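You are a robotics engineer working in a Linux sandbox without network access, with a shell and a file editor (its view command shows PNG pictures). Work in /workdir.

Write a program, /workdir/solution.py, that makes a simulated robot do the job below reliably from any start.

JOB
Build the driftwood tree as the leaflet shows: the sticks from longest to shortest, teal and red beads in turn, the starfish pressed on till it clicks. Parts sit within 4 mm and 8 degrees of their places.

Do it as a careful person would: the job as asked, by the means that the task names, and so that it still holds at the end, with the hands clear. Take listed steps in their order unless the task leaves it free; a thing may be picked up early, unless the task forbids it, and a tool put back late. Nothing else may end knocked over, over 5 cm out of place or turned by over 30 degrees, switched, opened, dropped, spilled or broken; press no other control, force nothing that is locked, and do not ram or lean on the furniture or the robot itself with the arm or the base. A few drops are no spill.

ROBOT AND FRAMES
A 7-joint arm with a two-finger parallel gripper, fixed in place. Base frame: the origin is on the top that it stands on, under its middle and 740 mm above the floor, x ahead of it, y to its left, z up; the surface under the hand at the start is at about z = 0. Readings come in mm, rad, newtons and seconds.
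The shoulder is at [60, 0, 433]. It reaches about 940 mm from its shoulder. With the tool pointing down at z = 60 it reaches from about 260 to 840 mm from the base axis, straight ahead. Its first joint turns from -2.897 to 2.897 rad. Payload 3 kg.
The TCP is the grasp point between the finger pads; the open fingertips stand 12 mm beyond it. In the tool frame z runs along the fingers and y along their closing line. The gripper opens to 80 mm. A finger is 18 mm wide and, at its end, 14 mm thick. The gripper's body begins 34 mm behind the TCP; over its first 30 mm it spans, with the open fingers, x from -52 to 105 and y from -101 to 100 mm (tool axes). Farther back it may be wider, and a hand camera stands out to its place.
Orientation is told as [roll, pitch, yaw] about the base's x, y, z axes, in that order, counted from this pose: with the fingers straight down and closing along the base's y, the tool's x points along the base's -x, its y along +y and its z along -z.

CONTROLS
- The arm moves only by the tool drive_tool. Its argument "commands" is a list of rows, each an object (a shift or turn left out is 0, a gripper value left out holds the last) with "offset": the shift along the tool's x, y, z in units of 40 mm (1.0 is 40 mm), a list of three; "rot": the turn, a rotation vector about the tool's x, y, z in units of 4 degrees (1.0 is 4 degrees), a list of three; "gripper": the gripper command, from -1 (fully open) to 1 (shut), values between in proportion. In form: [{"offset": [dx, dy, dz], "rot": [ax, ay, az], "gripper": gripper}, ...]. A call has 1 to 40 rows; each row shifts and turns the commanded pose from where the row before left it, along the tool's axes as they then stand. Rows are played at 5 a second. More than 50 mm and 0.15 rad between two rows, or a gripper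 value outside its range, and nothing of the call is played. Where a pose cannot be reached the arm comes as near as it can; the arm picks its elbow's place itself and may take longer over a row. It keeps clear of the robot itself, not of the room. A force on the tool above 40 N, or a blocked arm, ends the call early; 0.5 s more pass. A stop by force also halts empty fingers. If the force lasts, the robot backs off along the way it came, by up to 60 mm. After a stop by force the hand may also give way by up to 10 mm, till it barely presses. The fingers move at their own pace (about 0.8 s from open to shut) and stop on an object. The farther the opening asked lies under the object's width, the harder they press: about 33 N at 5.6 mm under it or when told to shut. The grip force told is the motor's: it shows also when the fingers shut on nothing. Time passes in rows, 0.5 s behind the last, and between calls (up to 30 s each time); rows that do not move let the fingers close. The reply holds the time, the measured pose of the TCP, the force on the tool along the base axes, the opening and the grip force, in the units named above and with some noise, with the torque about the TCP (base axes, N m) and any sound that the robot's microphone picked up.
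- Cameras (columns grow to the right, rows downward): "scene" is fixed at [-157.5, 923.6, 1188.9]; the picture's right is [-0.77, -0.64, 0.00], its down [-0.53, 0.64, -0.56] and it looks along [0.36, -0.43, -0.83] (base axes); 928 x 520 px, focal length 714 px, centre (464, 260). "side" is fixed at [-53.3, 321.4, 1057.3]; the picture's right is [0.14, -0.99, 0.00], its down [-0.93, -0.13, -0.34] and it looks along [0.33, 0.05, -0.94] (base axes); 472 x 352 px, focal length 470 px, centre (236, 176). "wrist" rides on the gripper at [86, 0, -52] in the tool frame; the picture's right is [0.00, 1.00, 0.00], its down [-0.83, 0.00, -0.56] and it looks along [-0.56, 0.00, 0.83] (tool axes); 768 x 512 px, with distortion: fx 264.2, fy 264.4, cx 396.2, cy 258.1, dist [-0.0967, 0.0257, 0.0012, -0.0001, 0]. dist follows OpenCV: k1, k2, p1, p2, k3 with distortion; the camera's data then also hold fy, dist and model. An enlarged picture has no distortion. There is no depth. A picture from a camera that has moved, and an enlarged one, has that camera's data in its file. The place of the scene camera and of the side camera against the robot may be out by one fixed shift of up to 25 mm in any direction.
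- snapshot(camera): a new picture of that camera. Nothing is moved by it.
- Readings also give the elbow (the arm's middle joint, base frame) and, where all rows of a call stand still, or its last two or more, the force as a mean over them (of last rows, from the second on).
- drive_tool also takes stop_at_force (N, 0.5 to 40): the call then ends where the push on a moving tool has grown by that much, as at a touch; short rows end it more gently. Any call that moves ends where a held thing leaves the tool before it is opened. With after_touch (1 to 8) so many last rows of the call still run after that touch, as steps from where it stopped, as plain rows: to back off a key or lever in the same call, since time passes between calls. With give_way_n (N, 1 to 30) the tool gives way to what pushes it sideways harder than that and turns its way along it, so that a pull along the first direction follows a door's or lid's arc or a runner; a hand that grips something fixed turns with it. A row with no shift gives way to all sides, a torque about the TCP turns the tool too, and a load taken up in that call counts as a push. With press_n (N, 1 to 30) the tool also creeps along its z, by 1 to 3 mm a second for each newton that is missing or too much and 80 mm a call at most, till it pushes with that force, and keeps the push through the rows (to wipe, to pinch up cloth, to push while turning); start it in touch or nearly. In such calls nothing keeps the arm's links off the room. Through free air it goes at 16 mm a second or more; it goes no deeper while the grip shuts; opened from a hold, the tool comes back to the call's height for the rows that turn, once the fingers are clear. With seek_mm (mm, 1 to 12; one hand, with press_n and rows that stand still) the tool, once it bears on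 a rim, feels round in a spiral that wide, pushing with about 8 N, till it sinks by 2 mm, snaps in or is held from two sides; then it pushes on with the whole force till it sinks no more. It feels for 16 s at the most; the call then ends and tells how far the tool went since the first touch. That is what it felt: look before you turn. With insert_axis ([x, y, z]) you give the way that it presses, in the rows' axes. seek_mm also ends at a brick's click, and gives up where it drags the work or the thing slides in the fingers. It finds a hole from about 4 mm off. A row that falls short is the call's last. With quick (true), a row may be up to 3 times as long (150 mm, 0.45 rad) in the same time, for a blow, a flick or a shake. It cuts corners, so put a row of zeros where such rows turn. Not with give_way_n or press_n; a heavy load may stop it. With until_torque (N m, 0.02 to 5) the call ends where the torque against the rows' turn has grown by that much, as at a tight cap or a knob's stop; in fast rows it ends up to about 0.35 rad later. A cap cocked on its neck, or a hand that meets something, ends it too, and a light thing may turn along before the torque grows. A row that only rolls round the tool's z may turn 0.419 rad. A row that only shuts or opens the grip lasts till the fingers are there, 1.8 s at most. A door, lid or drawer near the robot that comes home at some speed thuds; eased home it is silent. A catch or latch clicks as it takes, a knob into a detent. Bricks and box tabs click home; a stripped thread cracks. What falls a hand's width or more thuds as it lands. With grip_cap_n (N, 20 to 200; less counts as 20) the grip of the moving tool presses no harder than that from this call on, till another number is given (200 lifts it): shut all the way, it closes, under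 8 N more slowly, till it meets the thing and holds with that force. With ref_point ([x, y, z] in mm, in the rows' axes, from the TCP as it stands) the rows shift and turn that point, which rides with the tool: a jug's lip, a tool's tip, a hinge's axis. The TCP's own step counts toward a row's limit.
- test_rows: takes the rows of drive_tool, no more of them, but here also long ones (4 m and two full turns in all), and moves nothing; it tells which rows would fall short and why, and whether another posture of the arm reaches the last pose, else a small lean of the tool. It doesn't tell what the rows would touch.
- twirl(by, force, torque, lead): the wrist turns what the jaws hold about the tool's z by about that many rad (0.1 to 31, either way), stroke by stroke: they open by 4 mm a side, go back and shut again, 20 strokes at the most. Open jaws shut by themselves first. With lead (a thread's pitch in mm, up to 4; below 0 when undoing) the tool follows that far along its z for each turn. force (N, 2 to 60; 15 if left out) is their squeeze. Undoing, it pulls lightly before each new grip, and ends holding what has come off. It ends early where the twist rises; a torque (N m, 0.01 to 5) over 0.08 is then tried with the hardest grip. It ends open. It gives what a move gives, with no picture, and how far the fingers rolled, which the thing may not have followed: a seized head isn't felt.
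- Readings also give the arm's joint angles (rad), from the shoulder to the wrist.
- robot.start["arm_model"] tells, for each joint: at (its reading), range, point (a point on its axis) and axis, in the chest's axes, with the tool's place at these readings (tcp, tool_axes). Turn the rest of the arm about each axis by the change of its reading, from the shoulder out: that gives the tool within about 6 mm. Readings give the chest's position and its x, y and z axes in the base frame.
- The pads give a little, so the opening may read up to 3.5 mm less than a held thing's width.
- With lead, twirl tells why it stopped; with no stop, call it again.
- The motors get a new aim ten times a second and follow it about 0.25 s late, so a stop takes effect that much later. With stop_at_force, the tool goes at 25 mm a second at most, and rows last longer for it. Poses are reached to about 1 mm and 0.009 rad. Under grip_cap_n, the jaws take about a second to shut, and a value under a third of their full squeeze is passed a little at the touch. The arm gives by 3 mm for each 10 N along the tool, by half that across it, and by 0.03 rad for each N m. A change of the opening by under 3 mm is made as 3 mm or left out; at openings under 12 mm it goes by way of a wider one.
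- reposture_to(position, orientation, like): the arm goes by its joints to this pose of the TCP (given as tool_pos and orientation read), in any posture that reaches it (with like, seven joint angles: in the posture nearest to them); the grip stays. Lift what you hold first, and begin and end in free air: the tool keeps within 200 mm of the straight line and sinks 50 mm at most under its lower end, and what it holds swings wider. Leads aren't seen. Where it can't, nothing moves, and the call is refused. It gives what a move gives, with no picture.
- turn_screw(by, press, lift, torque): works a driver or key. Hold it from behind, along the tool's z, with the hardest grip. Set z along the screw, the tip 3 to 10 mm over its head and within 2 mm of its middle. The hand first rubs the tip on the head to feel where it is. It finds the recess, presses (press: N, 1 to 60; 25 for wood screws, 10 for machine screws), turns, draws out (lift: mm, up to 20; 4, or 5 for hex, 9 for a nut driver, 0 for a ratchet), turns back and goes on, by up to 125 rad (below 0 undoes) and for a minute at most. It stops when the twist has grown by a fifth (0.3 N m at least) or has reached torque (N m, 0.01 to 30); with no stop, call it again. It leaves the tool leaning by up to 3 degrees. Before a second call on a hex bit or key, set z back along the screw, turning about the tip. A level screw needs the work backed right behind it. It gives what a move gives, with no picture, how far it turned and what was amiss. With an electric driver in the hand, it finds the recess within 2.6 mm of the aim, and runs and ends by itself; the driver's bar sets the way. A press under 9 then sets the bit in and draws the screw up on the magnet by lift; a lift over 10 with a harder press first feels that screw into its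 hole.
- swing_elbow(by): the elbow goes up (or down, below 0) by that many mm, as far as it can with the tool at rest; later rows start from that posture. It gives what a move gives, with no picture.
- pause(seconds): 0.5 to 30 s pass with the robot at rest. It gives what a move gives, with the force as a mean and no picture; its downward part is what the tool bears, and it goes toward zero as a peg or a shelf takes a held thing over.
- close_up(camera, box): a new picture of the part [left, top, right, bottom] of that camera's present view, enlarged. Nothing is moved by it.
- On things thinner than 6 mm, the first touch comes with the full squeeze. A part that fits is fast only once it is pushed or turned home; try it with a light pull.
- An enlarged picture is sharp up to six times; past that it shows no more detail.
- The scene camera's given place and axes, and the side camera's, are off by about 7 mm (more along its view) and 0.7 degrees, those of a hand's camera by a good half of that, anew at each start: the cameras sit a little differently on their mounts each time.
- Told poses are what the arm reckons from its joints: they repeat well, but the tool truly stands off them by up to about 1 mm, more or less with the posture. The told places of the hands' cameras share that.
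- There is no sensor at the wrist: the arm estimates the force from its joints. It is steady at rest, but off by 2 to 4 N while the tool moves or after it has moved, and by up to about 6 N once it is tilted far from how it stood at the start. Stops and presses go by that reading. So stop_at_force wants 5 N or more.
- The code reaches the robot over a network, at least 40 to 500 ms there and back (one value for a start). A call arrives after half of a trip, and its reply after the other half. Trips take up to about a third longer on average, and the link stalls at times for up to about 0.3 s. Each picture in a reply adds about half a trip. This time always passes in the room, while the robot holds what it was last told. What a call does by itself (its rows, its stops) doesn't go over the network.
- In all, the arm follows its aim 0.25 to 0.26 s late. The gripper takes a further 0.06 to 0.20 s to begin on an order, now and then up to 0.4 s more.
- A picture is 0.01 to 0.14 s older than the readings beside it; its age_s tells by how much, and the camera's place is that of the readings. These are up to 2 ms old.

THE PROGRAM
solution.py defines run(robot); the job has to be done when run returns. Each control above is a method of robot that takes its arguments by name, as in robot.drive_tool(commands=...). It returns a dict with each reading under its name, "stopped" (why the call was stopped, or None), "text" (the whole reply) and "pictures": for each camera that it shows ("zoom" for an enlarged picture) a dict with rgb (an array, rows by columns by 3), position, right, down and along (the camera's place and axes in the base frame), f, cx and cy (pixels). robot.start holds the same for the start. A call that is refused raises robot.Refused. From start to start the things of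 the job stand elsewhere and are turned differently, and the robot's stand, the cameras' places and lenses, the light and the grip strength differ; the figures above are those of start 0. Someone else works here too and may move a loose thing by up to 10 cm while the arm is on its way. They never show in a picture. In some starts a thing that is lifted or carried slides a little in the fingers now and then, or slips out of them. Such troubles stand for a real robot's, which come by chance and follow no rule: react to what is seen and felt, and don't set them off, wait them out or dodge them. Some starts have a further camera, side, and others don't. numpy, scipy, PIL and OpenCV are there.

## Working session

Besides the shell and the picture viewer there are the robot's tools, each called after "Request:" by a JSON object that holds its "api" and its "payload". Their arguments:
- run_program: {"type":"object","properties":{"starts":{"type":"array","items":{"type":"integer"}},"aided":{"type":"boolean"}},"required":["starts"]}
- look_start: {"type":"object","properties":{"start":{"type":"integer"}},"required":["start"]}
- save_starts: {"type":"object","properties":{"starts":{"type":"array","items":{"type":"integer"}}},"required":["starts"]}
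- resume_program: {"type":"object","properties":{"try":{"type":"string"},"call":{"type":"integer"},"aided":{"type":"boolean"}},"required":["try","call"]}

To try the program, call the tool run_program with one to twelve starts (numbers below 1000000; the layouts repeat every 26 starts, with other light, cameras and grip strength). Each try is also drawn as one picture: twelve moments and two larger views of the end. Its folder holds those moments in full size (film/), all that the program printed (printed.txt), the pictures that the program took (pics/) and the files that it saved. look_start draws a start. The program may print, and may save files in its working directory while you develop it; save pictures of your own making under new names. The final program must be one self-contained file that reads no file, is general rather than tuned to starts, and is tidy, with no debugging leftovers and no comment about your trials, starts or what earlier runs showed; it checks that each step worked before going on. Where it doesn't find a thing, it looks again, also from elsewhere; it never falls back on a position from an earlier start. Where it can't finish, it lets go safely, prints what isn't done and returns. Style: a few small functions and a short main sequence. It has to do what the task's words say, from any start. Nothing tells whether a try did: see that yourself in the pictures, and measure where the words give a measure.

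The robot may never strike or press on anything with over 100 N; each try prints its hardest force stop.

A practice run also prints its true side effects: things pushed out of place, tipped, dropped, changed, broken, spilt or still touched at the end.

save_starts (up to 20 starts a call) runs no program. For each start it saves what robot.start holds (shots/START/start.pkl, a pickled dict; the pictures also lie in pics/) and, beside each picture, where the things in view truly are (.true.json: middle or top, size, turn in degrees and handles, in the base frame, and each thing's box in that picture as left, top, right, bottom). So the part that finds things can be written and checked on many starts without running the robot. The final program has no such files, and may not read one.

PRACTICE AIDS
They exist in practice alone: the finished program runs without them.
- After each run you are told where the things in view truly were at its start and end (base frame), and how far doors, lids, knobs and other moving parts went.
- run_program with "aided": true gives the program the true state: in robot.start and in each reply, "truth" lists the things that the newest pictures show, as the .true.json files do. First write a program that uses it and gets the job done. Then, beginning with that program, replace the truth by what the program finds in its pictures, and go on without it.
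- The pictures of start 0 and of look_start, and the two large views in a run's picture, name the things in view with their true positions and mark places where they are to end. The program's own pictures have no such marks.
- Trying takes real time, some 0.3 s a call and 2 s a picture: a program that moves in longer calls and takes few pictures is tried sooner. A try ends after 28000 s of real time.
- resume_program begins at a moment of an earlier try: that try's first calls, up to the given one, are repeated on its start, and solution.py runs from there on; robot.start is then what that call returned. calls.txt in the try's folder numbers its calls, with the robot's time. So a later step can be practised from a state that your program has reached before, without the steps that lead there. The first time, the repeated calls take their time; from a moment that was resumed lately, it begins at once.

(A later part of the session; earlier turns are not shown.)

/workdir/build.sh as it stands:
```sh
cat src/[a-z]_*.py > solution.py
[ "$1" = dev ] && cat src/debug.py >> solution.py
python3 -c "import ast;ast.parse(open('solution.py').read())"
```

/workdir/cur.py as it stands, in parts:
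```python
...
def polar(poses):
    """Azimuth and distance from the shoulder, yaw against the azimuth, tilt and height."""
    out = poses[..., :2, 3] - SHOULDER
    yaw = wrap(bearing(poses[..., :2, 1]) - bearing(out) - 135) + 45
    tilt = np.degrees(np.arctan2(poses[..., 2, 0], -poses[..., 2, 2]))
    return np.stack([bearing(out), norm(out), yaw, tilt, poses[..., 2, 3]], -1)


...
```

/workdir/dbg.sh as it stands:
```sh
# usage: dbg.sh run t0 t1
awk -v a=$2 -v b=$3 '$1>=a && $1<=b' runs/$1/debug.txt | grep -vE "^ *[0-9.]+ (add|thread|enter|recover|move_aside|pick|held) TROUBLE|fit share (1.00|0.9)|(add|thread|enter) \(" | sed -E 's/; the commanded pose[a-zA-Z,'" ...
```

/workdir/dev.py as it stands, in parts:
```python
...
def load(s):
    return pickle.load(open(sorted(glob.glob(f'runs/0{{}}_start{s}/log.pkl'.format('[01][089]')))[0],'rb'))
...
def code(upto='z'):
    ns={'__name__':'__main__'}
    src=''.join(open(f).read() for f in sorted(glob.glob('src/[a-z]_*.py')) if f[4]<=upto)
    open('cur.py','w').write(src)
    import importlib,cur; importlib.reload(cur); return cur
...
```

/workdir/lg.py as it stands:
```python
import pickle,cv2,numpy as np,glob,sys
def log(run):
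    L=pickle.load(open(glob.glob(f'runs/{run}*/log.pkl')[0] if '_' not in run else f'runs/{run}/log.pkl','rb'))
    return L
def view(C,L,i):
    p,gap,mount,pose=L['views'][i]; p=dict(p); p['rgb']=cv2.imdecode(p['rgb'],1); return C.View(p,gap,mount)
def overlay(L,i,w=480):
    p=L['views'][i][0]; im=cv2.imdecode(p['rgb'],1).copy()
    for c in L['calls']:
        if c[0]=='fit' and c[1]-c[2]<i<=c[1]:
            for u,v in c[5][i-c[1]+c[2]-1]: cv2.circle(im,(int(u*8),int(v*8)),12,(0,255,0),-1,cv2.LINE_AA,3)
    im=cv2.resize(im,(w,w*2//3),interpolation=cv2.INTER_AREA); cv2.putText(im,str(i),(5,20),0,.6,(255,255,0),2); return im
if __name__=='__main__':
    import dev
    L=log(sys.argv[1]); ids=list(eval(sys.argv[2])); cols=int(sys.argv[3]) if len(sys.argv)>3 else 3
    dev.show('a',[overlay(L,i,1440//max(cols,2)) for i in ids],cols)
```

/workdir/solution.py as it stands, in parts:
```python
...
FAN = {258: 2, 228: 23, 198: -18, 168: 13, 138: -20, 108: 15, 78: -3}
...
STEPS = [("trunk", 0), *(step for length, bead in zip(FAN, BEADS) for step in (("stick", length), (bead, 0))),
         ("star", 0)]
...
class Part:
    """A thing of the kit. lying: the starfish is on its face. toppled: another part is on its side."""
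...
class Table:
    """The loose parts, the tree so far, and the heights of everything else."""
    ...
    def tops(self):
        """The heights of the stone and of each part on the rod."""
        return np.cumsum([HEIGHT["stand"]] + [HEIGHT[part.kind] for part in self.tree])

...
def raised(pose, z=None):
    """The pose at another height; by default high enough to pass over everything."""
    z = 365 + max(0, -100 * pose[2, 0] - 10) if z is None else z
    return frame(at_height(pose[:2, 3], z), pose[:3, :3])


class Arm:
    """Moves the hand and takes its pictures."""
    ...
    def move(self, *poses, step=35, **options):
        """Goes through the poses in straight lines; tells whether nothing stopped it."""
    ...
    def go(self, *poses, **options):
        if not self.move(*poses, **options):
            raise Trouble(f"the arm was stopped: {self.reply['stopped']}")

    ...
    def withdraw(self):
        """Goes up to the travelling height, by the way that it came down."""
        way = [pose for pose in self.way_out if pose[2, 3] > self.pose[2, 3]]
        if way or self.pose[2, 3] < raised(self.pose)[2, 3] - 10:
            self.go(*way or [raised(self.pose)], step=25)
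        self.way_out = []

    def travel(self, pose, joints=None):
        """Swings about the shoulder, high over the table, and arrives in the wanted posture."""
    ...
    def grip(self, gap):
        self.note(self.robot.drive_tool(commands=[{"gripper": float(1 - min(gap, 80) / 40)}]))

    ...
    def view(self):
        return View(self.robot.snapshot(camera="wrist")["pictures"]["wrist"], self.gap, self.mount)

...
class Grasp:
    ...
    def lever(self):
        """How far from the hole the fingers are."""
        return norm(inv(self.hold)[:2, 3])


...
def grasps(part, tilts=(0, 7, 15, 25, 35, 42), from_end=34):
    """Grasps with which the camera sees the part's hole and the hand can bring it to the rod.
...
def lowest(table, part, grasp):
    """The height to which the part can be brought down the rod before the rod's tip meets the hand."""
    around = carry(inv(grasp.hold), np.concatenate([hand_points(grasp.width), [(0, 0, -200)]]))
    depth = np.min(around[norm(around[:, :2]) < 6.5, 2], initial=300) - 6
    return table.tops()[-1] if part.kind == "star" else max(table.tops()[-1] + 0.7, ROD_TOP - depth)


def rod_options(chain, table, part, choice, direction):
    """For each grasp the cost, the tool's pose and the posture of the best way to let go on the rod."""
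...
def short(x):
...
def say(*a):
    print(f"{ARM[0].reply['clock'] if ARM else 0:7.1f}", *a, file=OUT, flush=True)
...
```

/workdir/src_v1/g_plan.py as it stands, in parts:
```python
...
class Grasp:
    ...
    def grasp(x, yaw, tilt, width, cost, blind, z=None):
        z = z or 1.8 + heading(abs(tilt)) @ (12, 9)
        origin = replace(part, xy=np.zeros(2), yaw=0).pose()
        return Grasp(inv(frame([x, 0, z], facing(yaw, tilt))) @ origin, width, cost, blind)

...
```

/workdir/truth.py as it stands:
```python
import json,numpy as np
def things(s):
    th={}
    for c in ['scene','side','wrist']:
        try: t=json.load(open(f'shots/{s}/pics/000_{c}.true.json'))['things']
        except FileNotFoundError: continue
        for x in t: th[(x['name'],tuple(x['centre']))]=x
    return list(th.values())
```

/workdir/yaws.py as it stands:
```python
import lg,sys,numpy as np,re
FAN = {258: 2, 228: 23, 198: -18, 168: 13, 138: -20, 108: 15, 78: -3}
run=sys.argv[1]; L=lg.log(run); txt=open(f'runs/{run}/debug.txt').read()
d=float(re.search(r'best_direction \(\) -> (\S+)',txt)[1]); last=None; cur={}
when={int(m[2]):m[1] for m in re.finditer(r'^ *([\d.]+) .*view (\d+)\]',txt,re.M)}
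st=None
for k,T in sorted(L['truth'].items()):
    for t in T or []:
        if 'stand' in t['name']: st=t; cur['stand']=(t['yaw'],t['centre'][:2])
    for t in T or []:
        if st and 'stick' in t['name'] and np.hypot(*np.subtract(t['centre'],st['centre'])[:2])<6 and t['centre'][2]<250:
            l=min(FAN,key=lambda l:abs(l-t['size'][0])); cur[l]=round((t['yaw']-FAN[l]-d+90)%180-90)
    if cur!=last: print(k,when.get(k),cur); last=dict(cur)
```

```bash
cd /workdir && cat src/e_table.py src/debug.py
```

```text
# ---------------------------------------------------------------- what is on the table

def true_mount(plans):
    """The camera mount with which all views agree on where the holes are."""
    sightings = [(plan.view, part) for plan in plans for part in parts_in(plan)]
    heights = np.array([HEIGHT[part.kind] for _, part in sightings])
    rays = np.array([(at_height(part.xy, HEIGHT[part.kind]) - view.eye) @ view.axes for view, part in sightings])
    told, kinds = np.array([view.told for view, _ in sightings]), np.array([part.kind for _, part in sightings])

    def places(error):
        cameras = told @ frame(error[:3], spin(error[3:]))
        eyes, ways = cameras[:, :3, 3], np.einsum("nij,nj->ni", cameras[:, :3, :3], rays)
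        return eyes + ways * ((heights - eyes[:, 2]) / ways[:, 2])[:, None]

    error = np.zeros(6)
    for limit in (25, 6):
        a, b = np.nonzero(np.triu((norm(places(error)[:, None] - places(error)) < limit) & (kinds[:, None] == kinds), 1))
        error = least_squares(lambda e: np.r_[np.diff(places(e)[[a, b], :2], axis=0).ravel(), e * np.repeat([0.2, 2], 3)],
                              error, loss="soft_l1").x
    return frame(error[:3], spin(error[3:]))


def agreed(sightings, within):
    """One part for each spot that was sighted, those sighted most often first."""
    groups = []
    while sightings:
        group = max(([b for b in sightings if b.kind == a.kind and norm(b.xy - a.xy) < within] for a in sightings), key=len)
        sightings = [part for part in sightings if part not in group]
        groups.append(group)
    return [Part(group[0].kind, np.median([part.xy for part in group], 0),
                 bearing(sum(heading(2 * part.yaw) for part in group)) / 2,
                 np.median([part.length for part in group if part.length] or 0)) for group in groups]


def grown(heights, cells):
    return cv2.dilate(heights, cv2.getStructuringElement(cv2.MORPH_ELLIPSE, (2 * cells + 1,) * 2))


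class Table:
    """The loose parts, the tree so far, and the heights of everything else."""
    CELL, MARGINS, OFF_TABLE = 2.0, (1, 3, 6), 0.1
    GRID = np.stack(np.meshgrid(np.arange(-400, 1020, CELL), np.arange(-1020, 1020, CELL), indexing="ij"), -1)
    PLATE = (np.abs(GRID - (-31, 50)) < (181, 182)).all(-1)

    def __init__(self):
        self.parts, self.tree, self.stand, self.direction, self.clicked = [], [], None, 0.0, False
        self.clutter, self.proven = None, np.zeros(self.PLATE.shape, np.uint8)

    def cells(self, xy):
        index = np.clip(np.rint((xy - self.GRID[0, 0]) / self.CELL).astype(int), 0, np.array(self.PLATE.shape) - 1)
        return index[..., 0], index[..., 1]

    def drawn(self, bulks):
        heights = np.zeros(self.PLATE.shape, np.float32)
        for ends, radius, height in sorted(bulks, key=lambda bulk: bulk[2]):
            a, b = np.stack(self.cells(ends)[::-1], 1).tolist()
            cv2.line(heights, a, b, float(height), round(2 * radius / self.CELL))
        return heights

    def tops(self):
        """The heights of the stone and of each part on the rod."""
        return np.cumsum([HEIGHT["stand"]] + [HEIGHT[part.kind] for part in self.tree])

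    def missing(self):
        """The steps to come for which no part is known."""
        return Counter(STEPS[len(self.tree):]) - Counter((part.kind, part.length) for part in self.parts)

    def next_part(self):
        """The loose part to use next: of its kind the nearest to the tree, unless it gave trouble."""
        fitting = [part for part in self.parts if (part.kind, part.length) == STEPS[len(self.tree)]]
        return min(fitting, key=lambda part: norm(part.xy - self.stand.xy) + 1000 * part.failures, default=None)

    def stack(self, part, yaw):
        self.parts = [other for other in self.parts if other is not part]
        self.tree = [*self.tree, replace(part, yaw=yaw, lying=False)]

    def loose(self, plan, parts):
        """Those of the parts that a picture shows away from the tree."""
        rod = plan.view.onto(at_height(self.stand.xy, np.arange(35, ROD_TOP, 5)), plan.LEVEL)
        return [part for part in parts if norm(rod - part.xy).min() > 25]

    def toppled_in(self, plans, part):
        """The part on its side, where the pictures show something like it that is nothing else; or None."""
        taken = self.drawn([other.bulk() for other in (self.stand, *self.parts) if other is not part])
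        free = (grown(taken + self.PLATE, 2) == 0) & (self.clutter < 45)
        found = [patch for plan in plans
                 for patch in self.loose(plan, patches_like(plan, part, free[self.cells(plan.grid())]))]
        return min(found, key=lambda patch: norm(patch.xy - part.xy), default=None)

    def take_stock(self, plans, points):
        """Finds the stand and the parts that are still to go on; tells whether all are there."""
        stands = agreed([stand for stand in map(stand_in, plans) if stand], 15)
        stands = [stand for stand in stands if not self.stand or norm(stand.xy - self.stand.xy) < 140]
        if stands and not (self.stand and norm(stands[0].xy - self.stand.xy) < 25):
            self.stand = stands[0]
        if not self.stand:
            return False
        known, self.parts = self.parts, []
        found = agreed([part for plan in plans for part in self.loose(plan, parts_in(plan))], 10)
        found += filter(None, [star_in(plans, SHOULDER, 880)])
        found = [part for part in found if not self.tree or self.clutter[self.cells(part.xy)] < 45]
        for kind, length in STEPS[len(self.tree):]:
            fitting = [part for part in found if part.kind == kind and abs(part.length - length) < 15]
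            if fitting:
                found.remove(fitting[0])
                old = next((old for old in known if norm(old.xy - fitting[0].xy) < 15), fitting[0])
                self.parts.append(replace(fitting[0], length=length, failures=old.failures, moves=old.moves))
        for part in sorted(known, key=lambda part: -part.failures):
            if part.kind != "star" and (part.kind, part.length) in self.missing():
                self.parts += filter(None, [self.toppled_in(plans, replace(part, failures=1))])
        corners = np.stack(self.cells(np.array([part.xy for part in [self.stand, *self.parts]]))[::-1], 1)
        cv2.fillConvexPoly(self.proven, cv2.convexHull(np.int32(corners)), 1)
        self.map_clutter(plans, points)
        return not self.missing()

    def map_clutter(self, plans, points):
        """Whatever is neither bare wood nor of the kit is in the way, as high as its relief."""
        bare = np.any([plan.behind(plan.wood, at_height(self.GRID, 8)) for plan in plans], 0)
        heights = np.float32(np.select([bare, ndimage.binary_fill_holes(bare)], [0, 40], self.OFF_TABLE))
        kit = [self.stand, *self.parts, *(replace(part, xy=self.stand.xy) for part in self.tree)]
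        kit = grown(self.drawn([part.bulk() for part in kit]) + self.PLATE, 11) > 0
        points = points[sum(plan.behind(plan.wood | plan.seen & kit[self.cells(plan.grid())], points) for plan in plans) < 2]
        np.maximum.at(heights, self.cells(points[:, :2]), points[:, 2])
        heights[kit] = 0
        heights = cv2.morphologyEx(cv2.medianBlur(heights, 3), cv2.MORPH_CLOSE, np.ones((5, 5)))
        labels, count = ndimage.label(heights > 60)
        for label in np.nonzero(ndimage.sum_labels(heights > 140, labels, range(count + 1)) > 500)[0]:
            self.add_board(heights, points[labels[self.cells(points[:, :2])] == label][::5])
        self.clutter = grown(heights, 2)

    def add_board(self, heights, points):
        """Puts a smooth ramp in place of the points, if they lie on a leaning leaflet."""
        xy1, z = at_height(points[:, :2], 1), points[:, 2]
        plane = least_squares(lambda c: xy1 @ c - z, np.linalg.lstsq(xy1, z, None)[0], loss="cauchy", f_scale=5)
        if np.median(np.abs(plane.fun)) < 12 and 1 < norm(plane.x[:2]) < 3:
            across, top = heading(bearing(plane.x) + 90), np.percentile(z[np.abs(plane.fun) < 12], 99) + 12
            ramp, wide = at_height(self.GRID, 1) @ plane.x, self.GRID @ across
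            left, right = np.percentile(points[np.abs(plane.fun) < 12, :2] @ across, (0.2, 99.8)) + (-3, 3)
            board = (wide > left) & (wide < right) & (ramp > -50) & (ramp < top + 10)
            heights[board] = np.clip(ramp[board], 0, top)

    def follow_stand(self, plan):
        stand = stand_in(plan)
        if stand and norm(stand.xy - self.stand.xy) < 140:
            self.stand = stand

    def refresh(self, plan):
        """Takes over what a new picture shows, also of things that were moved; gives the parts that it shows."""
        seen = self.loose(plan, parts_in(plan))
        missed = [old for old in self.parts if all(norm(old.xy - new.xy) > 8 for new in seen)]
        for new in seen:
            same = [old for old in self.parts if old.kind == new.kind and norm(old.xy - new.xy) <= 8]
            moved = [old for old in missed if old.kind == new.kind and abs(old.length - new.length) < 15]
            old = min(same or moved, key=lambda part: norm(part.xy - new.xy), default=None)
            if old and norm(old.xy - new.xy) < 140 and (new.length or not old.length):
                old.xy, old.yaw, old.toppled = new.xy, new.yaw, False
                missed = [part for part in missed if part is not old]
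        if plan.behind(plan.wood, at_height(self.stand.xy + 55 * heading(np.arange(0, 360, 5)), 35)).mean() > 0.12:
            self.follow_stand(plan)
        return [part for part in self.parts if part not in missed]

    def room(self, part):
        """How good each cell is for laying the part down: far from the rest, surely on the table, within reach."""
        taken = self.clutter + self.PLATE + self.drawn([other.bulk() for other in self.parts if other is not part])
        room, outside = (ndimage.distance_transform_edt(cells == 0) * self.CELL for cells in (taken, self.proven))
        room = np.minimum(np.minimum(room, norm(self.GRID - self.stand.xy) - 130), 110)
        return room - outside / 2 - np.abs(norm(self.GRID - SHOULDER) - 450) / 6 - 1000 * (room < 30)

    def crowding(self, held, threading=False):
        """A function that rates sets of points: 0 well clear, 1 near something, 2 very near, 3 touching."""
        axis = np.array([self.stand.xy] * 2)
        rod = [(axis, 6, ROD_TOP)] * (not threading)
        ground = self.drawn([part.bulk() for part in self.parts + [self.stand] if part is not held] + rod)
        ground = np.maximum(ground, self.clutter)
        ground[norm(self.GRID - SHOULDER) < 90] = 230
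        ground[norm(self.GRID) < 105] = 500
        above = self.drawn([(*replace(part, xy=self.stand.xy).bulk()[:2], top - 12 * threading)
                            for part, top in zip(self.tree, self.tops()[1:])])
        above[self.PLATE] = np.maximum(above[self.PLATE], 112)
        maps = [[grown(heights + (heights > 0) * np.float32(cells + 1), cells) for heights in (ground, above)]
                for cells in self.MARGINS]

        def rate(points):
            cells, z = self.cells(points[..., :2]), points[..., 2] + 0.5
            return sum(((z < low[cells]) | ((z > 53) & (z < high[cells]))).any(-1) * 1 for low, high in maps)
        return rate




# ---- dev logging (not part of the final program)
import pickle, time, traceback
cv2.setNumThreads(1)
LOG = {"views": [], "calls": [], "truth": {}}
OUT = open("debug.txt", "w")
ARM = []
def short(x):
    if isinstance(x, Part): return f"<{x.kind}{int(x.length) or ''} {np.round(x.xy,1)} {x.yaw:.0f}{' lying' if x.lying else ''}{' toppled' if x.toppled else ''}>"
    if isinstance(x, Grasp):
        t = inv(x.hold); return f"<grasp at {np.round(t[:3,3],1)} rv {np.round(Rotation.from_matrix(DOWN@t[:3,:3]).as_rotvec(degrees=True),1)} w {x.width:.1f}>"
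    if isinstance(x, np.ndarray) and x.shape == (4, 4): return f"<pose {np.round(x[:3,3],1)} {np.round(polar(x)[2:4])}>"
    if isinstance(x, np.ndarray): return str(np.round(x, 2))
    if isinstance(x, (tuple, list)): return "(" + ", ".join(map(short, x[:3] if len(x) < 4 else x[:1])) + ")"
    if isinstance(x, float): return f"{x:.2f}"
    return str(x)[:90] if isinstance(x, (str, int, bool, np.bool_, type(None))) else ""
def say(*a):
    print(f"{ARM[0].reply['clock'] if ARM else 0:7.1f}", *a, file=OUT, flush=True)
def traced(name, keep=False):
    f = globals()[name]
    def g(*a, **k):
        t = time.process_time()
        try:
            r = f(*a, **k)
        except Trouble as e:
            say(name, "TROUBLE", e); raise
        say(name, short([x for x in a if isinstance(x, (Part, str))]), "->", short(r), f"[{time.process_time()-t:.1f}s, view {len(LOG['views'])-1}]")
        return r
    globals()[name] = g
for _n in ("survey", "true_mount", "best_direction", "look_at", "measured", "first_reachable", "pick", "put_down", "held", "rod_fit", "enter", "press_home", "slide_out", "touch_down", "thread", "add", "star_in", "sits", "move_aside", "recover", "set_upright", "straighten"):
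    if _n in globals(): traced(_n)
_fit = fit
def fit(views, shape, pose, slack, reaches):
    r = _fit(views, shape, pose, slack, reaches)
    say("   fit share %.2f shift %s turn %s" % (r[1], np.round((r[0]-pose)[:3,3],2), np.round(Rotation.from_matrix(r[0][:3,:3]@pose[:3,:3].T).as_rotvec(degrees=True),1)))
    LOG["calls"].append(("fit", len(LOG["views"]) - 1, len(views), pose, r[0], [v.project(seen_outline(shape, r[0], v)[0]) for v in views]))
    return r
def _keep(f):
    def g(self, *a):
        v = f(self, *a); p = dict(v.picture); p["rgb"] = cv2.imencode(".jpg", p["rgb"], [1, 97])[1]
        LOG["views"].append((p, v.gap, self.mount, self.pose)); return v
    return g
Arm.view, Arm.close_view = _keep(Arm.view), _keep(Arm.close_view)
_note = Arm.note
def note(self, reply):
    ARM[:] = [self]; _note(self, reply)
    if reply["clock"] > 2700: raise RuntimeError("too long")
    if any(f.name == "press_home" for f in traceback.extract_stack()): say("   press", reply["tool_pos"], reply["wrist_force"])
    if reply.get("stopped") or reply.get("heard") or "short" in reply["text"]:
        say("   reply", reply.get("stopped"), reply.get("heard"), reply["tool_pos"], reply["wrist_force"], reply["finger_gap"], [l for l in reply["text"].split("\n") if "short" in l][:1])
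Arm.note = note
_stock = Table.take_stock
def take_stock(self, *a):
    r = _stock(self, *a); say("stock", r, short(self.stand), " ".join(map(short, self.parts))); LOG.setdefault("tables", []).append(([vars(p).copy() for p in self.parts], vars(self.stand).copy(), np.float16(self.clutter))); return r
Table.take_stock = take_stock
class Proxy:
    def __init__(self, r): self._r = r
    def __getattr__(self, n):
        f = getattr(self._r, n)
        if n not in ("snapshot", "close_up"): return f
        def g(**k):
            r = f(**k); LOG["truth"][len(LOG["views"])] = r.get("truth"); return r
        return g
def verdict(robot):
    T = robot.snapshot(camera="scene").get("truth"); LOG["end"] = T
    if not T: return
    T = T["things"] if isinstance(T, dict) else T
    st = [t for t in T if "stand" in t["name"]][0]
    on = sorted((t for t in T if t is not st and norm(np.subtract(t["centre"], st["centre"])[:2]) < 6), key=lambda t: t["centre"][2])
    d = [wrap(t["yaw"] - FAN[min(FAN, key=lambda l: abs(l - t["size"][0]))] - TABLE[0].direction, 180) for t in on if "stick" in t["name"]]
    print("on rod", len(on), "top", on and on[-1]["foot_top_z"], "fan errors", np.round(d).astype(int), "tilt", max([t["tilt"] for t in on] or [0]))
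TABLE = []
_init = Table.__init__
def init(self): _init(self); TABLE.append(self)
Table.__init__ = init
_run = run
def run(robot):
    try:
        _run(Proxy(robot)); verdict(robot)
    except Exception:
        say(traceback.format_exc()); print(traceback.format_exc()[-400:])
    finally:
        LOG["start"] = {k: v for k, v in robot.start.items() if k != "pictures"}
        pickle.dump(LOG, open("log.pkl", "wb"))
```

```bash
cd /workdir && ls runs/024_start15 runs/024_start15/film | head -40; awk '{print}' runs/024_start15/calls.txt | grep -nE "" | sed -n '1,3p'; grep -E " 6[789][0-9]\.[0-9]" runs/024_start15/calls.txt | cut -c1-200; ls src
```

```text
runs/024_start15:
calls.txt
debug.txt
film
film.png
log.pkl
pics
printed.txt
solution.py

runs/024_start15/film:
00_0s.png
01_32s.png
02_85s.png
03_151s.png
04_223s.png
05_292s.png
06_413s.png
07_511s.png
08_698s.png
09_861s.png
10_1122s.png
11_1174s.png
1:1 0.9 s drive_tool
2:2 1.9 s drive_tool
3:3 10.7 s drive_tool
337 672.8 s drive_tool
338 673.9 s drive_tool
339 676.1 s drive_tool
340 677.5 s drive_tool
341 678.8 s reposture_to
342 679.1 s snapshot
343 681.6 s drive_tool
344 682.9 s reposture_to
345 684.3 s drive_tool
346 686.1 s drive_tool
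347 688.3 s drive_tool
348 690.1 s drive_tool
349 691.5 s drive_tool
350 693.9 s drive_tool
351 696.1 s drive_tool
352 697.5 s reposture_to
353 697.8 s snapshot
a_head.py
b_view.py
c_parts.py
d_fit.py
debug.py
e_table.py
f_arm.py
g_plan.py
h_main.py
x_reach.txt
x_resume.txt
x_topple.txt
```

```bash
cd /workdir && python3 yaws.py 024_start14 | tail -12; grep -n "straighten" runs/024_start*/debug.txt; for f in src/x_*.txt; do echo "== $f"; cat $f; done | head -120
```

```text
0 None {'stand': (-131.0, [401.0, -57.0])}
54 631.9 {'stand': (-131.0, [401.0, -57.0]), 258: 0}
69 770.3 {'stand': (-131.0, [401.0, -57.0]), 258: 0, 228: 1}
84 914.0 {'stand': (-131.0, [401.0, -57.0]), 258: 0, 228: 1, 198: -1}
85 924.9 {'stand': (-131.0, [401.0, -57.0]), 258: -1, 228: 1, 198: -23}
99 1046.5 {'stand': (-131.0, [401.0, -57.0]), 258: -1, 228: 1, 198: -23, 168: 1}
100 1055.1 {'stand': (-131.0, [401.0, -57.0]), 258: -1, 228: 1, 198: -23, 168: 2}
114 1169.4 {'stand': (-131.0, [401.0, -57.0]), 258: -1, 228: 1, 198: -23, 168: 2, 138: -2}
128 1293.1 {'stand': (-131.0, [401.0, -57.0]), 258: -1, 228: 1, 198: -23, 168: 2, 138: -2, 108: 3}
142 1414.4 {'stand': (-131.0, [401.0, -57.0]), 258: -1, 228: 1, 198: -23, 168: 2, 138: -2, 108: 3, 78: -3}
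runs/024_start14/debug.txt:299:  914.0 straighten () -> None [0.3s, view 84]
runs/024_start14/debug.txt:349: 1046.5 straighten () -> None [0.3s, view 99]
runs/024_start14/debug.txt:445: 1293.1 straighten () -> None [0.3s, view 128]
runs/024_start15/debug.txt:251:  693.9 straighten () -> None [0.2s, view 75]
runs/024_start77/debug.txt:257:  657.7 straighten () -> None [0.2s, view 77]
runs/024_start77/debug.txt:353:  882.4 straighten () -> None [0.3s, view 106]
== src/x_reach.txt

def _run(robot):
    import re
    arm = Arm(robot)
    for yaw, tilts in ((0, (45, 52, 56, 62)), (180, (-28, -33, -36))):
        for y in (-14, -90, 130):
            top = frame([400, y, 365], facing(yaw, tilts[0])); arm.travel(top)
            for tilt in tilts:
                out = []
                for z in (17, 27, 40, 70):
                    R = facing(yaw, tilt)
                    t = robot.test_rows(commands=arm.rows([frame([330, y, 200], R), frame([260, y, z], R), frame([130, y, z], R)], 2000, 90))["text"]
                    m = re.search(r"\(row (\d+): (.*?); short by ([\d.]+)", t)
                    out.append(m and (m[1], m[2][-12:], 130 + float(m[3])))
                say(yaw, y, tilt, out)
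== src/x_resume.txt

def _run(robot):
    L = pickle.load(open("/workdir/runs/016_start2/log.pkl", "rb"))
    class R:
        start = {**L["start"], **robot.snapshot(camera="wrist")}
        def __getattr__(self, n): return getattr(robot, n)
    R.start["arm_model"] = L["start"]["arm_model"]
    arm, table = Arm(R()), Table()
    arm.mount = L["views"][-1][2]
    parts, stand, cl = L["tables"][0]
    table.parts, table.stand, table.clutter = [Part(**p) for p in parts], Part(**stand), np.float32(cl)
    table.proven[:] = 1
    for p in table.parts:
        if p.kind == "trunk": p.xy, p.failures = np.array([170., 500]), 1; a = p
        if p.kind == "red" and norm(p.xy - (124, 440)) < 20: p.failures = 1; b = p
        if p.length == 138 or p.length and norm(p.xy - (393, -54)) < 20: print(short(p))
        if p.length and norm(p.xy - (393, -54)) < 20: p.failures = 1; c = p
    for p in [min(table.parts, key=lambda p: norm(p.xy - xy)) for xy in ((397, -221), (341, 69), (320, 405))] + [table.parts[-1]]:
        try:
            locate(arm, table, p); slide_out(arm, table, p); say("SLID", short(p), arm.reply["text"][-300:]); arm.grip(80); say("LOCATE", locate(arm, table, p), short(p))
        except Trouble as e:
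            say("T", e); arm.withdraw()
== src/x_topple.txt

def tell(arm, part, what):
    arm.view()
    T = LOG["truth"][len(LOG["views"]) - 1]
    name = {"trunk": "trunk", "teal": "teal", "red": "red b", "stick": "stick"}[part.kind]
    t = min((t for t in T if name in t["name"]), key=lambda t: norm(np.array(t["centre"][:2]) - part.xy))
    say("TELL", what, short(part), "view", len(LOG["views"]) - 1, t["centre"], t["yaw"], t["tilt"])
    LOG.setdefault("tell", []).append((what, vars(part).copy(), len(LOG["views"]) - 1, t))
    part.xy = np.array(t["centre"][:2], float)
    return t

def pushes(part):
    return [replace(grasp_at(part, (0, -HEIGHT[part.kind] / 2 - 4 - 14.5), yaw, tilt, 0, abs(tilt) / 30, z), opening=0)
            for yaw, (tilt, z) in product((0, 180), ((0, WIDTH[part.kind] * 0.4 + 12), (15, WIDTH[part.kind] * 0.4 + 14)))]

def push(arm, table, part):
    ch = first_reachable(arm, table_options(arm.chain, table, part, [part, replace(part, yaw=part.yaw + 180)], pushes(part)))
    if not ch: return say("no push")
    spot, _, way = ch
    arm.grip(0); arm.way_out = way[1:]
    arm.go(*way[3:0:-1]); arm.go(way[0], stop_at_force=7)
    d = 4 + WIDTH[part.kind] * (0.9 if part.kind == "trunk" else 0.7)
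    arm.move(frame(at_height(d * heading(spot.yaw + 90), 0.7 * d)) @ way[0], stop_at_force=7)
    arm.way_out = []; arm.withdraw(); arm.grip(80)

def _run(robot):
    arm, table = Arm(robot), Table()
    survey(arm, table)
    for kind in ("trunk", "teal", "red"):
        try:
            part = min((p for p in table.parts if p.kind == kind), key=lambda p: abs(norm(p.xy) - 520))
            look_at(arm, table, part)
            if not pick(arm, part, table_options(arm.chain, table, part, turned(part), grasps(part, (-30, -25)))): continue
            arm.load = part, grasp_at(part, (0, 0), 0, 52, WIDTH[kind], 0, 19.5)
            spot, _, way = first_reachable(arm, table_options(arm.chain, table, part, free_spots(table, part), [arm.load[1]]))
            arm.go(*way[3:0:-1]); arm.way_out = way[1:]; touch_down(arm, way[0]); arm.release(); arm.withdraw(); arm.grip(80)
            part.xy, part.yaw = spot.xy, spot.yaw + 90
            plan_over(arm, part.xy); t = tell(arm, part, "laid"); arm.close_view(at_height(part.xy, 12), 30)
            plan_over(arm, part.xy, 15); arm.close_view(at_height(part.xy, 12), 30)
            if t["tilt"] > 30:
                push(arm, table, part); plan_over(arm, part.xy); tell(arm, part, "pushed")
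        except Trouble as e:
            say("T", e); arm.withdraw()
    part = [p for p in table.parts if p.length == 138][0]
    for k in range(3):
        look_at(arm, table, part)
        if not pick(arm, part, table_options(arm.chain, table, part, turned(part), grasps(part, (0,))[:1])): break
        xy = free_spots(table, part)[0].xy
        az, d = bearing(xy - SHOULDER), norm(xy - SHOULDER)
        arm.travel(posed(az, d, 0, 0, 365))
        up = arm.pose; r = up @ frame(0 * Z, turn("x", 85))
        arm.go(r); arm.go(raised(r, 125), stop_at_force=10); arm.release(); arm.go(r); arm.go(up); arm.grip(80)
        part.xy = xy
        plan_over(arm, part.xy); t = tell(arm, part, "dropped"); part.yaw = t["yaw"]; arm.close_view(at_height(part.xy, 12), 80)
        if t["tilt"] > 30:
            push(arm, table, part); plan_over(arm, part.xy); tell(arm, part, "pushed"); break
```

```bash
cd /workdir && cat > /tmp/q.py <<'EOF'
import dev,lg,numpy as np
C=dev.code()
for run,vs in (('024_start15',(73,74,75,76)),('024_start14',(82,83,84,85))):
    L=lg.log(run)
    for v in vs:
        print(run,v,np.round(L['views'][v][3][:3,3]),np.round(C.polar(L['views'][v][3])))
    T=L['truth'][vs[-1]]
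    for t in T:
        if 'stick' in t['name'] or 'stand' in t['name']: print(t['name'],t['centre'],t['yaw'],t['size'])
EOF
python3 - < /tmp/q.py; sh dbg.sh 024_start14 860 930 220
```

```text
024_start15 73 [324. 270. 305.] [ 46. 378. -80.  15. 305.]
024_start15 74 [358. 318. 282.] [ 47. 436. -82.  15. 282.]
024_start15 75 [317. 347. 365.] [ 54. 432. -90.  22. 365.]
024_start15 76 [409. 184. 364.] [ 28. 394. -90.  22. 364.]
stone tree stand [317.0, 348.0, 137.0] -90.0 [140.0, 140.0, 274.0]
driftwood stick [316.0, 348.0, 70.0] 133.0 [258.0, 29.0, 15.0]
driftwood stick [317.0, 348.0, 98.0] -24.0 [228.0, 28.0, 15.0]
driftwood stick [317.0, 348.0, 126.0] -67.0 [198.0, 27.0, 15.0]
driftwood stick [316.0, 348.0, 154.0] -12.0 [168.0, 27.0, 15.0]
driftwood stick [391.0, -75.0, 8.0] -41.0 [138.0, 29.0, 15.0]
driftwood stick [373.0, 608.0, 8.0] -15.0 [108.0, 27.0, 15.0]
driftwood stick [264.0, -9.0, 8.0] -31.0 [78.0, 27.0, 15.0]
024_start14 82 [458. -90. 304.] [-13. 408.  42.  25. 304.]
024_start14 83 [429. -41. 281.] [ -6. 372.  36.  25. 281.]
024_start14 84 [405. -57. 365.] [ -9. 350.  90.  22. 365.]
024_start14 85 [ 341. -209.  365.] [-37. 350.  90.  22. 365.]
stone tree stand [401.0, -57.0, 137.0] -131.0 [140.0, 140.0, 274.0]
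driftwood stick [402.0, -57.0, 70.0] -131.0 [258.0, 29.0, 15.0]
driftwood stick [400.0, -57.0, 98.0] 72.0 [228.0, 28.0, 15.0]
driftwood stick [400.0, -57.0, 126.0] 7.0 [198.0, 27.0, 15.0]
driftwood stick [542.0, 25.0, 8.0] 128.0 [168.0, 27.0, 15.0]
driftwood stick [124.0, -213.0, 8.0] -35.0 [138.0, 29.0, 15.0]
driftwood stick [721.0, 116.0, 8.0] 3.0 [108.0, 27.0, 15.0]
driftwood stick [16.0, -334.0, 8.0] -110.0 [78.0, 27.0, 15.0]
  866.5 pick True [v 78]
  870.5 held <grasp at [32.7  0.2 14.9] rv [-0.1 25.1  0.2] w 24.5> [v 79]
  874.9    fit share 0.83 shift [0.39 0.08 0.  ] turn [0. 0. 0.]
  874.9    fit share 0.85 shift [ 0.01 -0.08  0.4 ] turn [0. 0. 0.]
  874.9 rod_fit () -> [400.96 -56.44] [v 81]
  874.9 held <grasp at [33.2 -0.2 15. ] rv [-0.1 25.1  0.2] w 24.5> [v 82]
  883.6 held <grasp at [32.9 -0.  15.2] rv [-0.1 25.1  0.2] w 24.5> [v 83]
  896.8 sits () -> True [v 84]
  914.0 straighten () -> None [v 84]
  919.0 look_at (<teal [ 331.2 -201.5] 0>) -> True [v 85]
  924.9 first_reachable () -> (<teal [ 331.2 -201.5] 300>, <grasp at [ 0.   0.  16.7] rv [ 0. 42.  0.] w 22.0>, (<pose [ 331.2 -201.5   16.7] [-23.  42.]>)) [v 85]
  929.8    fit share 0.88 shift [ 0.68 -0.58 -2.8 ] turn [0. 0. 0.]
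  929.8    fit share 0.88 shift [-0.19  0.46  1.96] turn [0. 0. 0.]
  929.8 measured <teal [ 331.8 -201.5] 300> [v 86]
```

View /workdir/runs/024_start15/film/08_698s.png

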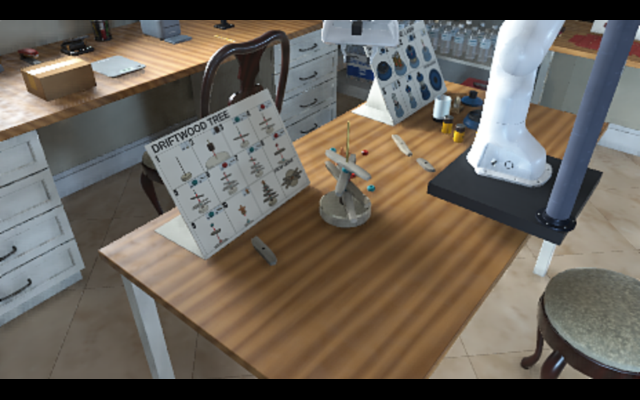

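```bash
cd /workdir && cat > src/x_str.txt <<'EOF'

def _run(robot):
    L = pickle.load(open("/workdir/runs/024_start15/log.pkl", "rb"))
    class R:
        start = {**L["start"], **robot.snapshot(camera="wrist")}
        def __getattr__(self, n): return getattr(robot, n)
    R.start["arm_model"] = L["start"]["arm_model"]
    arm, table = Arm(R()), Table()
    arm.mount = L["views"][-1][2]
    parts, stand, cl = L["tables"][0]
    table.parts, table.stand, table.clutter = [], Part(**stand), np.float32(cl)
    table.stand.xy = np.array([316.65, 347.25])
    table.direction = 132
    table.tree = [Part(k, table.stand.xy, table.direction + FAN.get(l, 0), l) for k, l in STEPS[:8]]
    def tell(w):
        T = robot.snapshot(camera="scene")["truth"]
        say(w, short(arm.pose), arm.gap, arm.reply["wrist_force"], [(t["size"][0], t["yaw"], t["tilt"]) for t in T if "stick" in t["name"] and t["centre"][2] > 40])
    stick, below = table.tree[-1], copy(table)
    below.tree = table.tree[:-1]
    choice = [replace(grasp, opening=70) for grasp in grasps(stick, (-20, 0, 15, 25, 35, 42), 20)
              if lowest(below, stick, grasp) < below.tops()[-1] + 1 and not 8 < grasp.lever() < 28]
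    O = rod_options(arm.chain, below, stick, choice, table.direction)
    for g, o in zip(choice, O): say(short(g), o[0])
    cost, pose, joints = min(O, key=lambda option: option[0])
    tell("start")
    arm.travel(raised(pose), joints); tell("travel")
    arm.grip(70)
    arm.go(raised(pose, pose[2, 3] + 35)); tell("above")
    arm.move(pose, stop_at_force=7); tell("down"); arm.view()
    arm.grip(0); tell("shut"); arm.view()
    arm.grip(45); tell("open"); arm.view()
    arm.withdraw(); tell("up")
EOF
sh build.sh dev; cat src/x_str.txt >> solution.py
```

```text
(no output)
```

Request:
{"api": "resume_program", "payload": {"try": "024_start15", "call": 342, "aided": true}}

```text
start 15: the program ran to its end; ended at 700 s after 21 calls; force stops 0; side effects: none; picture: runs/025_start15/film.png
truly, at the start (base frame, mm): stone tree stand middle [317.0, 348.0, 137.0], turned -90.0 degrees; trunk piece middle [582.0, 164.0, 14.0], turned -161.0 degrees; driftwood stick middle [172.0, 569.0, 8.0], turned -1.0 degrees; teal bead middle [323.0, 210.0, 7.0], turned -58.0 degrees; driftwood stick middle [245.0, 125.0, 8.0], turned 9.0 degrees; red bead middle [457.0, 46.0, 7.0], turned 180.0 degrees; driftwood stick middle [343.0, 752.0, 8.0], turned -17.0 degrees; teal bead middle [202.0, 354.0, 7.0], turned 139.0 degrees; driftwood stick middle [319.0, 470.0, 8.0], turned -2.0 degrees; red bead middle [409.0, 184.0, 7.0], turned 38.0 degrees; driftwood stick middle [391.0, -75.0, 8.0], turned -41.0 degrees; teal bead middle [290.0, 251.0, 7.0], turned 0.0 degrees; driftwood stick middle [373.0, 608.0, 8.0], turned -15.0 degrees; red bead middle [156.0, 315.0, 7.0], turned 41.0 degrees; driftwood stick middle [264.0, -9.0, 8.0], turned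 -31.0 degrees; teal bead middle [548.0, 101.0, 7.0], turned -66.0 degrees
truly, at the end (base frame, mm): stone tree stand middle [317.0, 348.0, 137.0], turned -90.0 degrees; trunk piece middle [318.0, 347.0, 49.0], turned -113.0 degrees; driftwood stick middle [316.0, 348.0, 70.0], turned 133.0 degrees; teal bead middle [323.0, 210.0, 7.0], turned -58.0 degrees; driftwood stick middle [317.0, 348.0, 98.0], turned -24.0 degrees; red bead middle [457.0, 46.0, 7.0], turned 180.0 degrees; driftwood stick middle [317.0, 348.0, 126.0], turned -67.0 degrees; teal bead middle [317.0, 347.0, 140.0], turned 9.0 degrees; driftwood stick middle [316.0, 347.0, 154.0], turned -33.0 degrees; red bead middle [409.0, 184.0, 7.0], turned 38.0 degrees; driftwood stick middle [391.0, -75.0, 8.0], turned -41.0 degrees; teal bead middle [316.0, 347.0, 84.0], turned -3.0 degrees; driftwood stick middle [373.0, 608.0, 8.0], turned -15.0 degrees; red bead middle [316.0, 347.0, 112.0], turned 54.0 degrees; driftwood stick middle [264.0, -9.0, 8.0], turned -31.0 degrees; teal bead middle [548.0, 101.0, 7.0], turned -66.0 degrees
on rod 8 top [146.0, 161.0] fan errors [-1  1 -1  2] tilt 0
```

```bash
cd /workdir && cut -c1-260 runs/025_start15/debug.txt
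```

```text
    0.0 <grasp at [50.   0.  16.7] rv [ 0. 42.  0.] w 28.0> 0.05937539230055787
    0.0 <grasp at [-60.    0.   16.2] rv [  0. -20.   0.] w 28.0> 0.34782909955376656
    0.0 <grasp at [-60.    0.   13.8] rv [0. 0. 0.] w 28.0> 0.5688750588211522
    0.0 <grasp at [63.   0.  16.8] rv [ 0. 35.  0.] w 28.0> 0.06130517580037809
    0.0 <grasp at [63.   0.  16.7] rv [ 0. 42.  0.] w 28.0> 0.05879535128910594
    0.0 start <pose [256.2 424.4 344.7] [-65.   0.]> 80.2 [0.0, 0.0, 0.0] [(258.0, 133.0, 0), (228.0, -24.0, 0), (198.0, -67.0, 0), (168.0, -34.0, 0)]
  684.4 travel <pose [367.9 311.  365. ] [-80.  42.]> 41.0 [0.3, 3.6, 0.2] [(258.0, 133.0, 0), (228.0, -24.0, 0), (198.0, -67.0, 0), (168.0, -34.0, 0)]
  688.0 above <pose [369.1 310.9 200.5] [-80.  42.]> 69.9 [1.9, 1.8, -0.1] [(258.0, 133.0, 0), (228.0, -24.0, 0), (198.0, -67.0, 0), (168.0, -34.0, 0)]
  690.7 down <pose [367.4 311.3 164.8] [-80.  42.]> 69.9 [1.6, 0.8, 0.0] [(258.0, 133.0, 0), (228.0, -24.0, 0), (198.0, -67.0, 0), (168.0, -34.0, 0)]
  693.2 shut <pose [368.8 310.9 164.6] [-81.  42.]> 20.1 [4.3, 0.7, -0.9] [(258.0, 133.0, 0), (228.0, -24.0, 0), (198.0, -67.0, 0), (168.0, -33.0, 1)]
  695.3 open <pose [367.6 310.8 164.6] [-80.  42.]> 45.2 [0.9, 0.5, -0.4] [(258.0, 133.0, 0), (228.0, -24.0, 0), (198.0, -67.0, 0), (168.0, -33.0, 0)]
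  698.8 up <pose [368.  311.2 364.6] [-80.  42.]> 45.2 [0.2, 1.0, 1.4] [(258.0, 133.0, 0), (228.0, -24.0, 0), (198.0, -67.0, 0), (168.0, -33.0, 0)]
```

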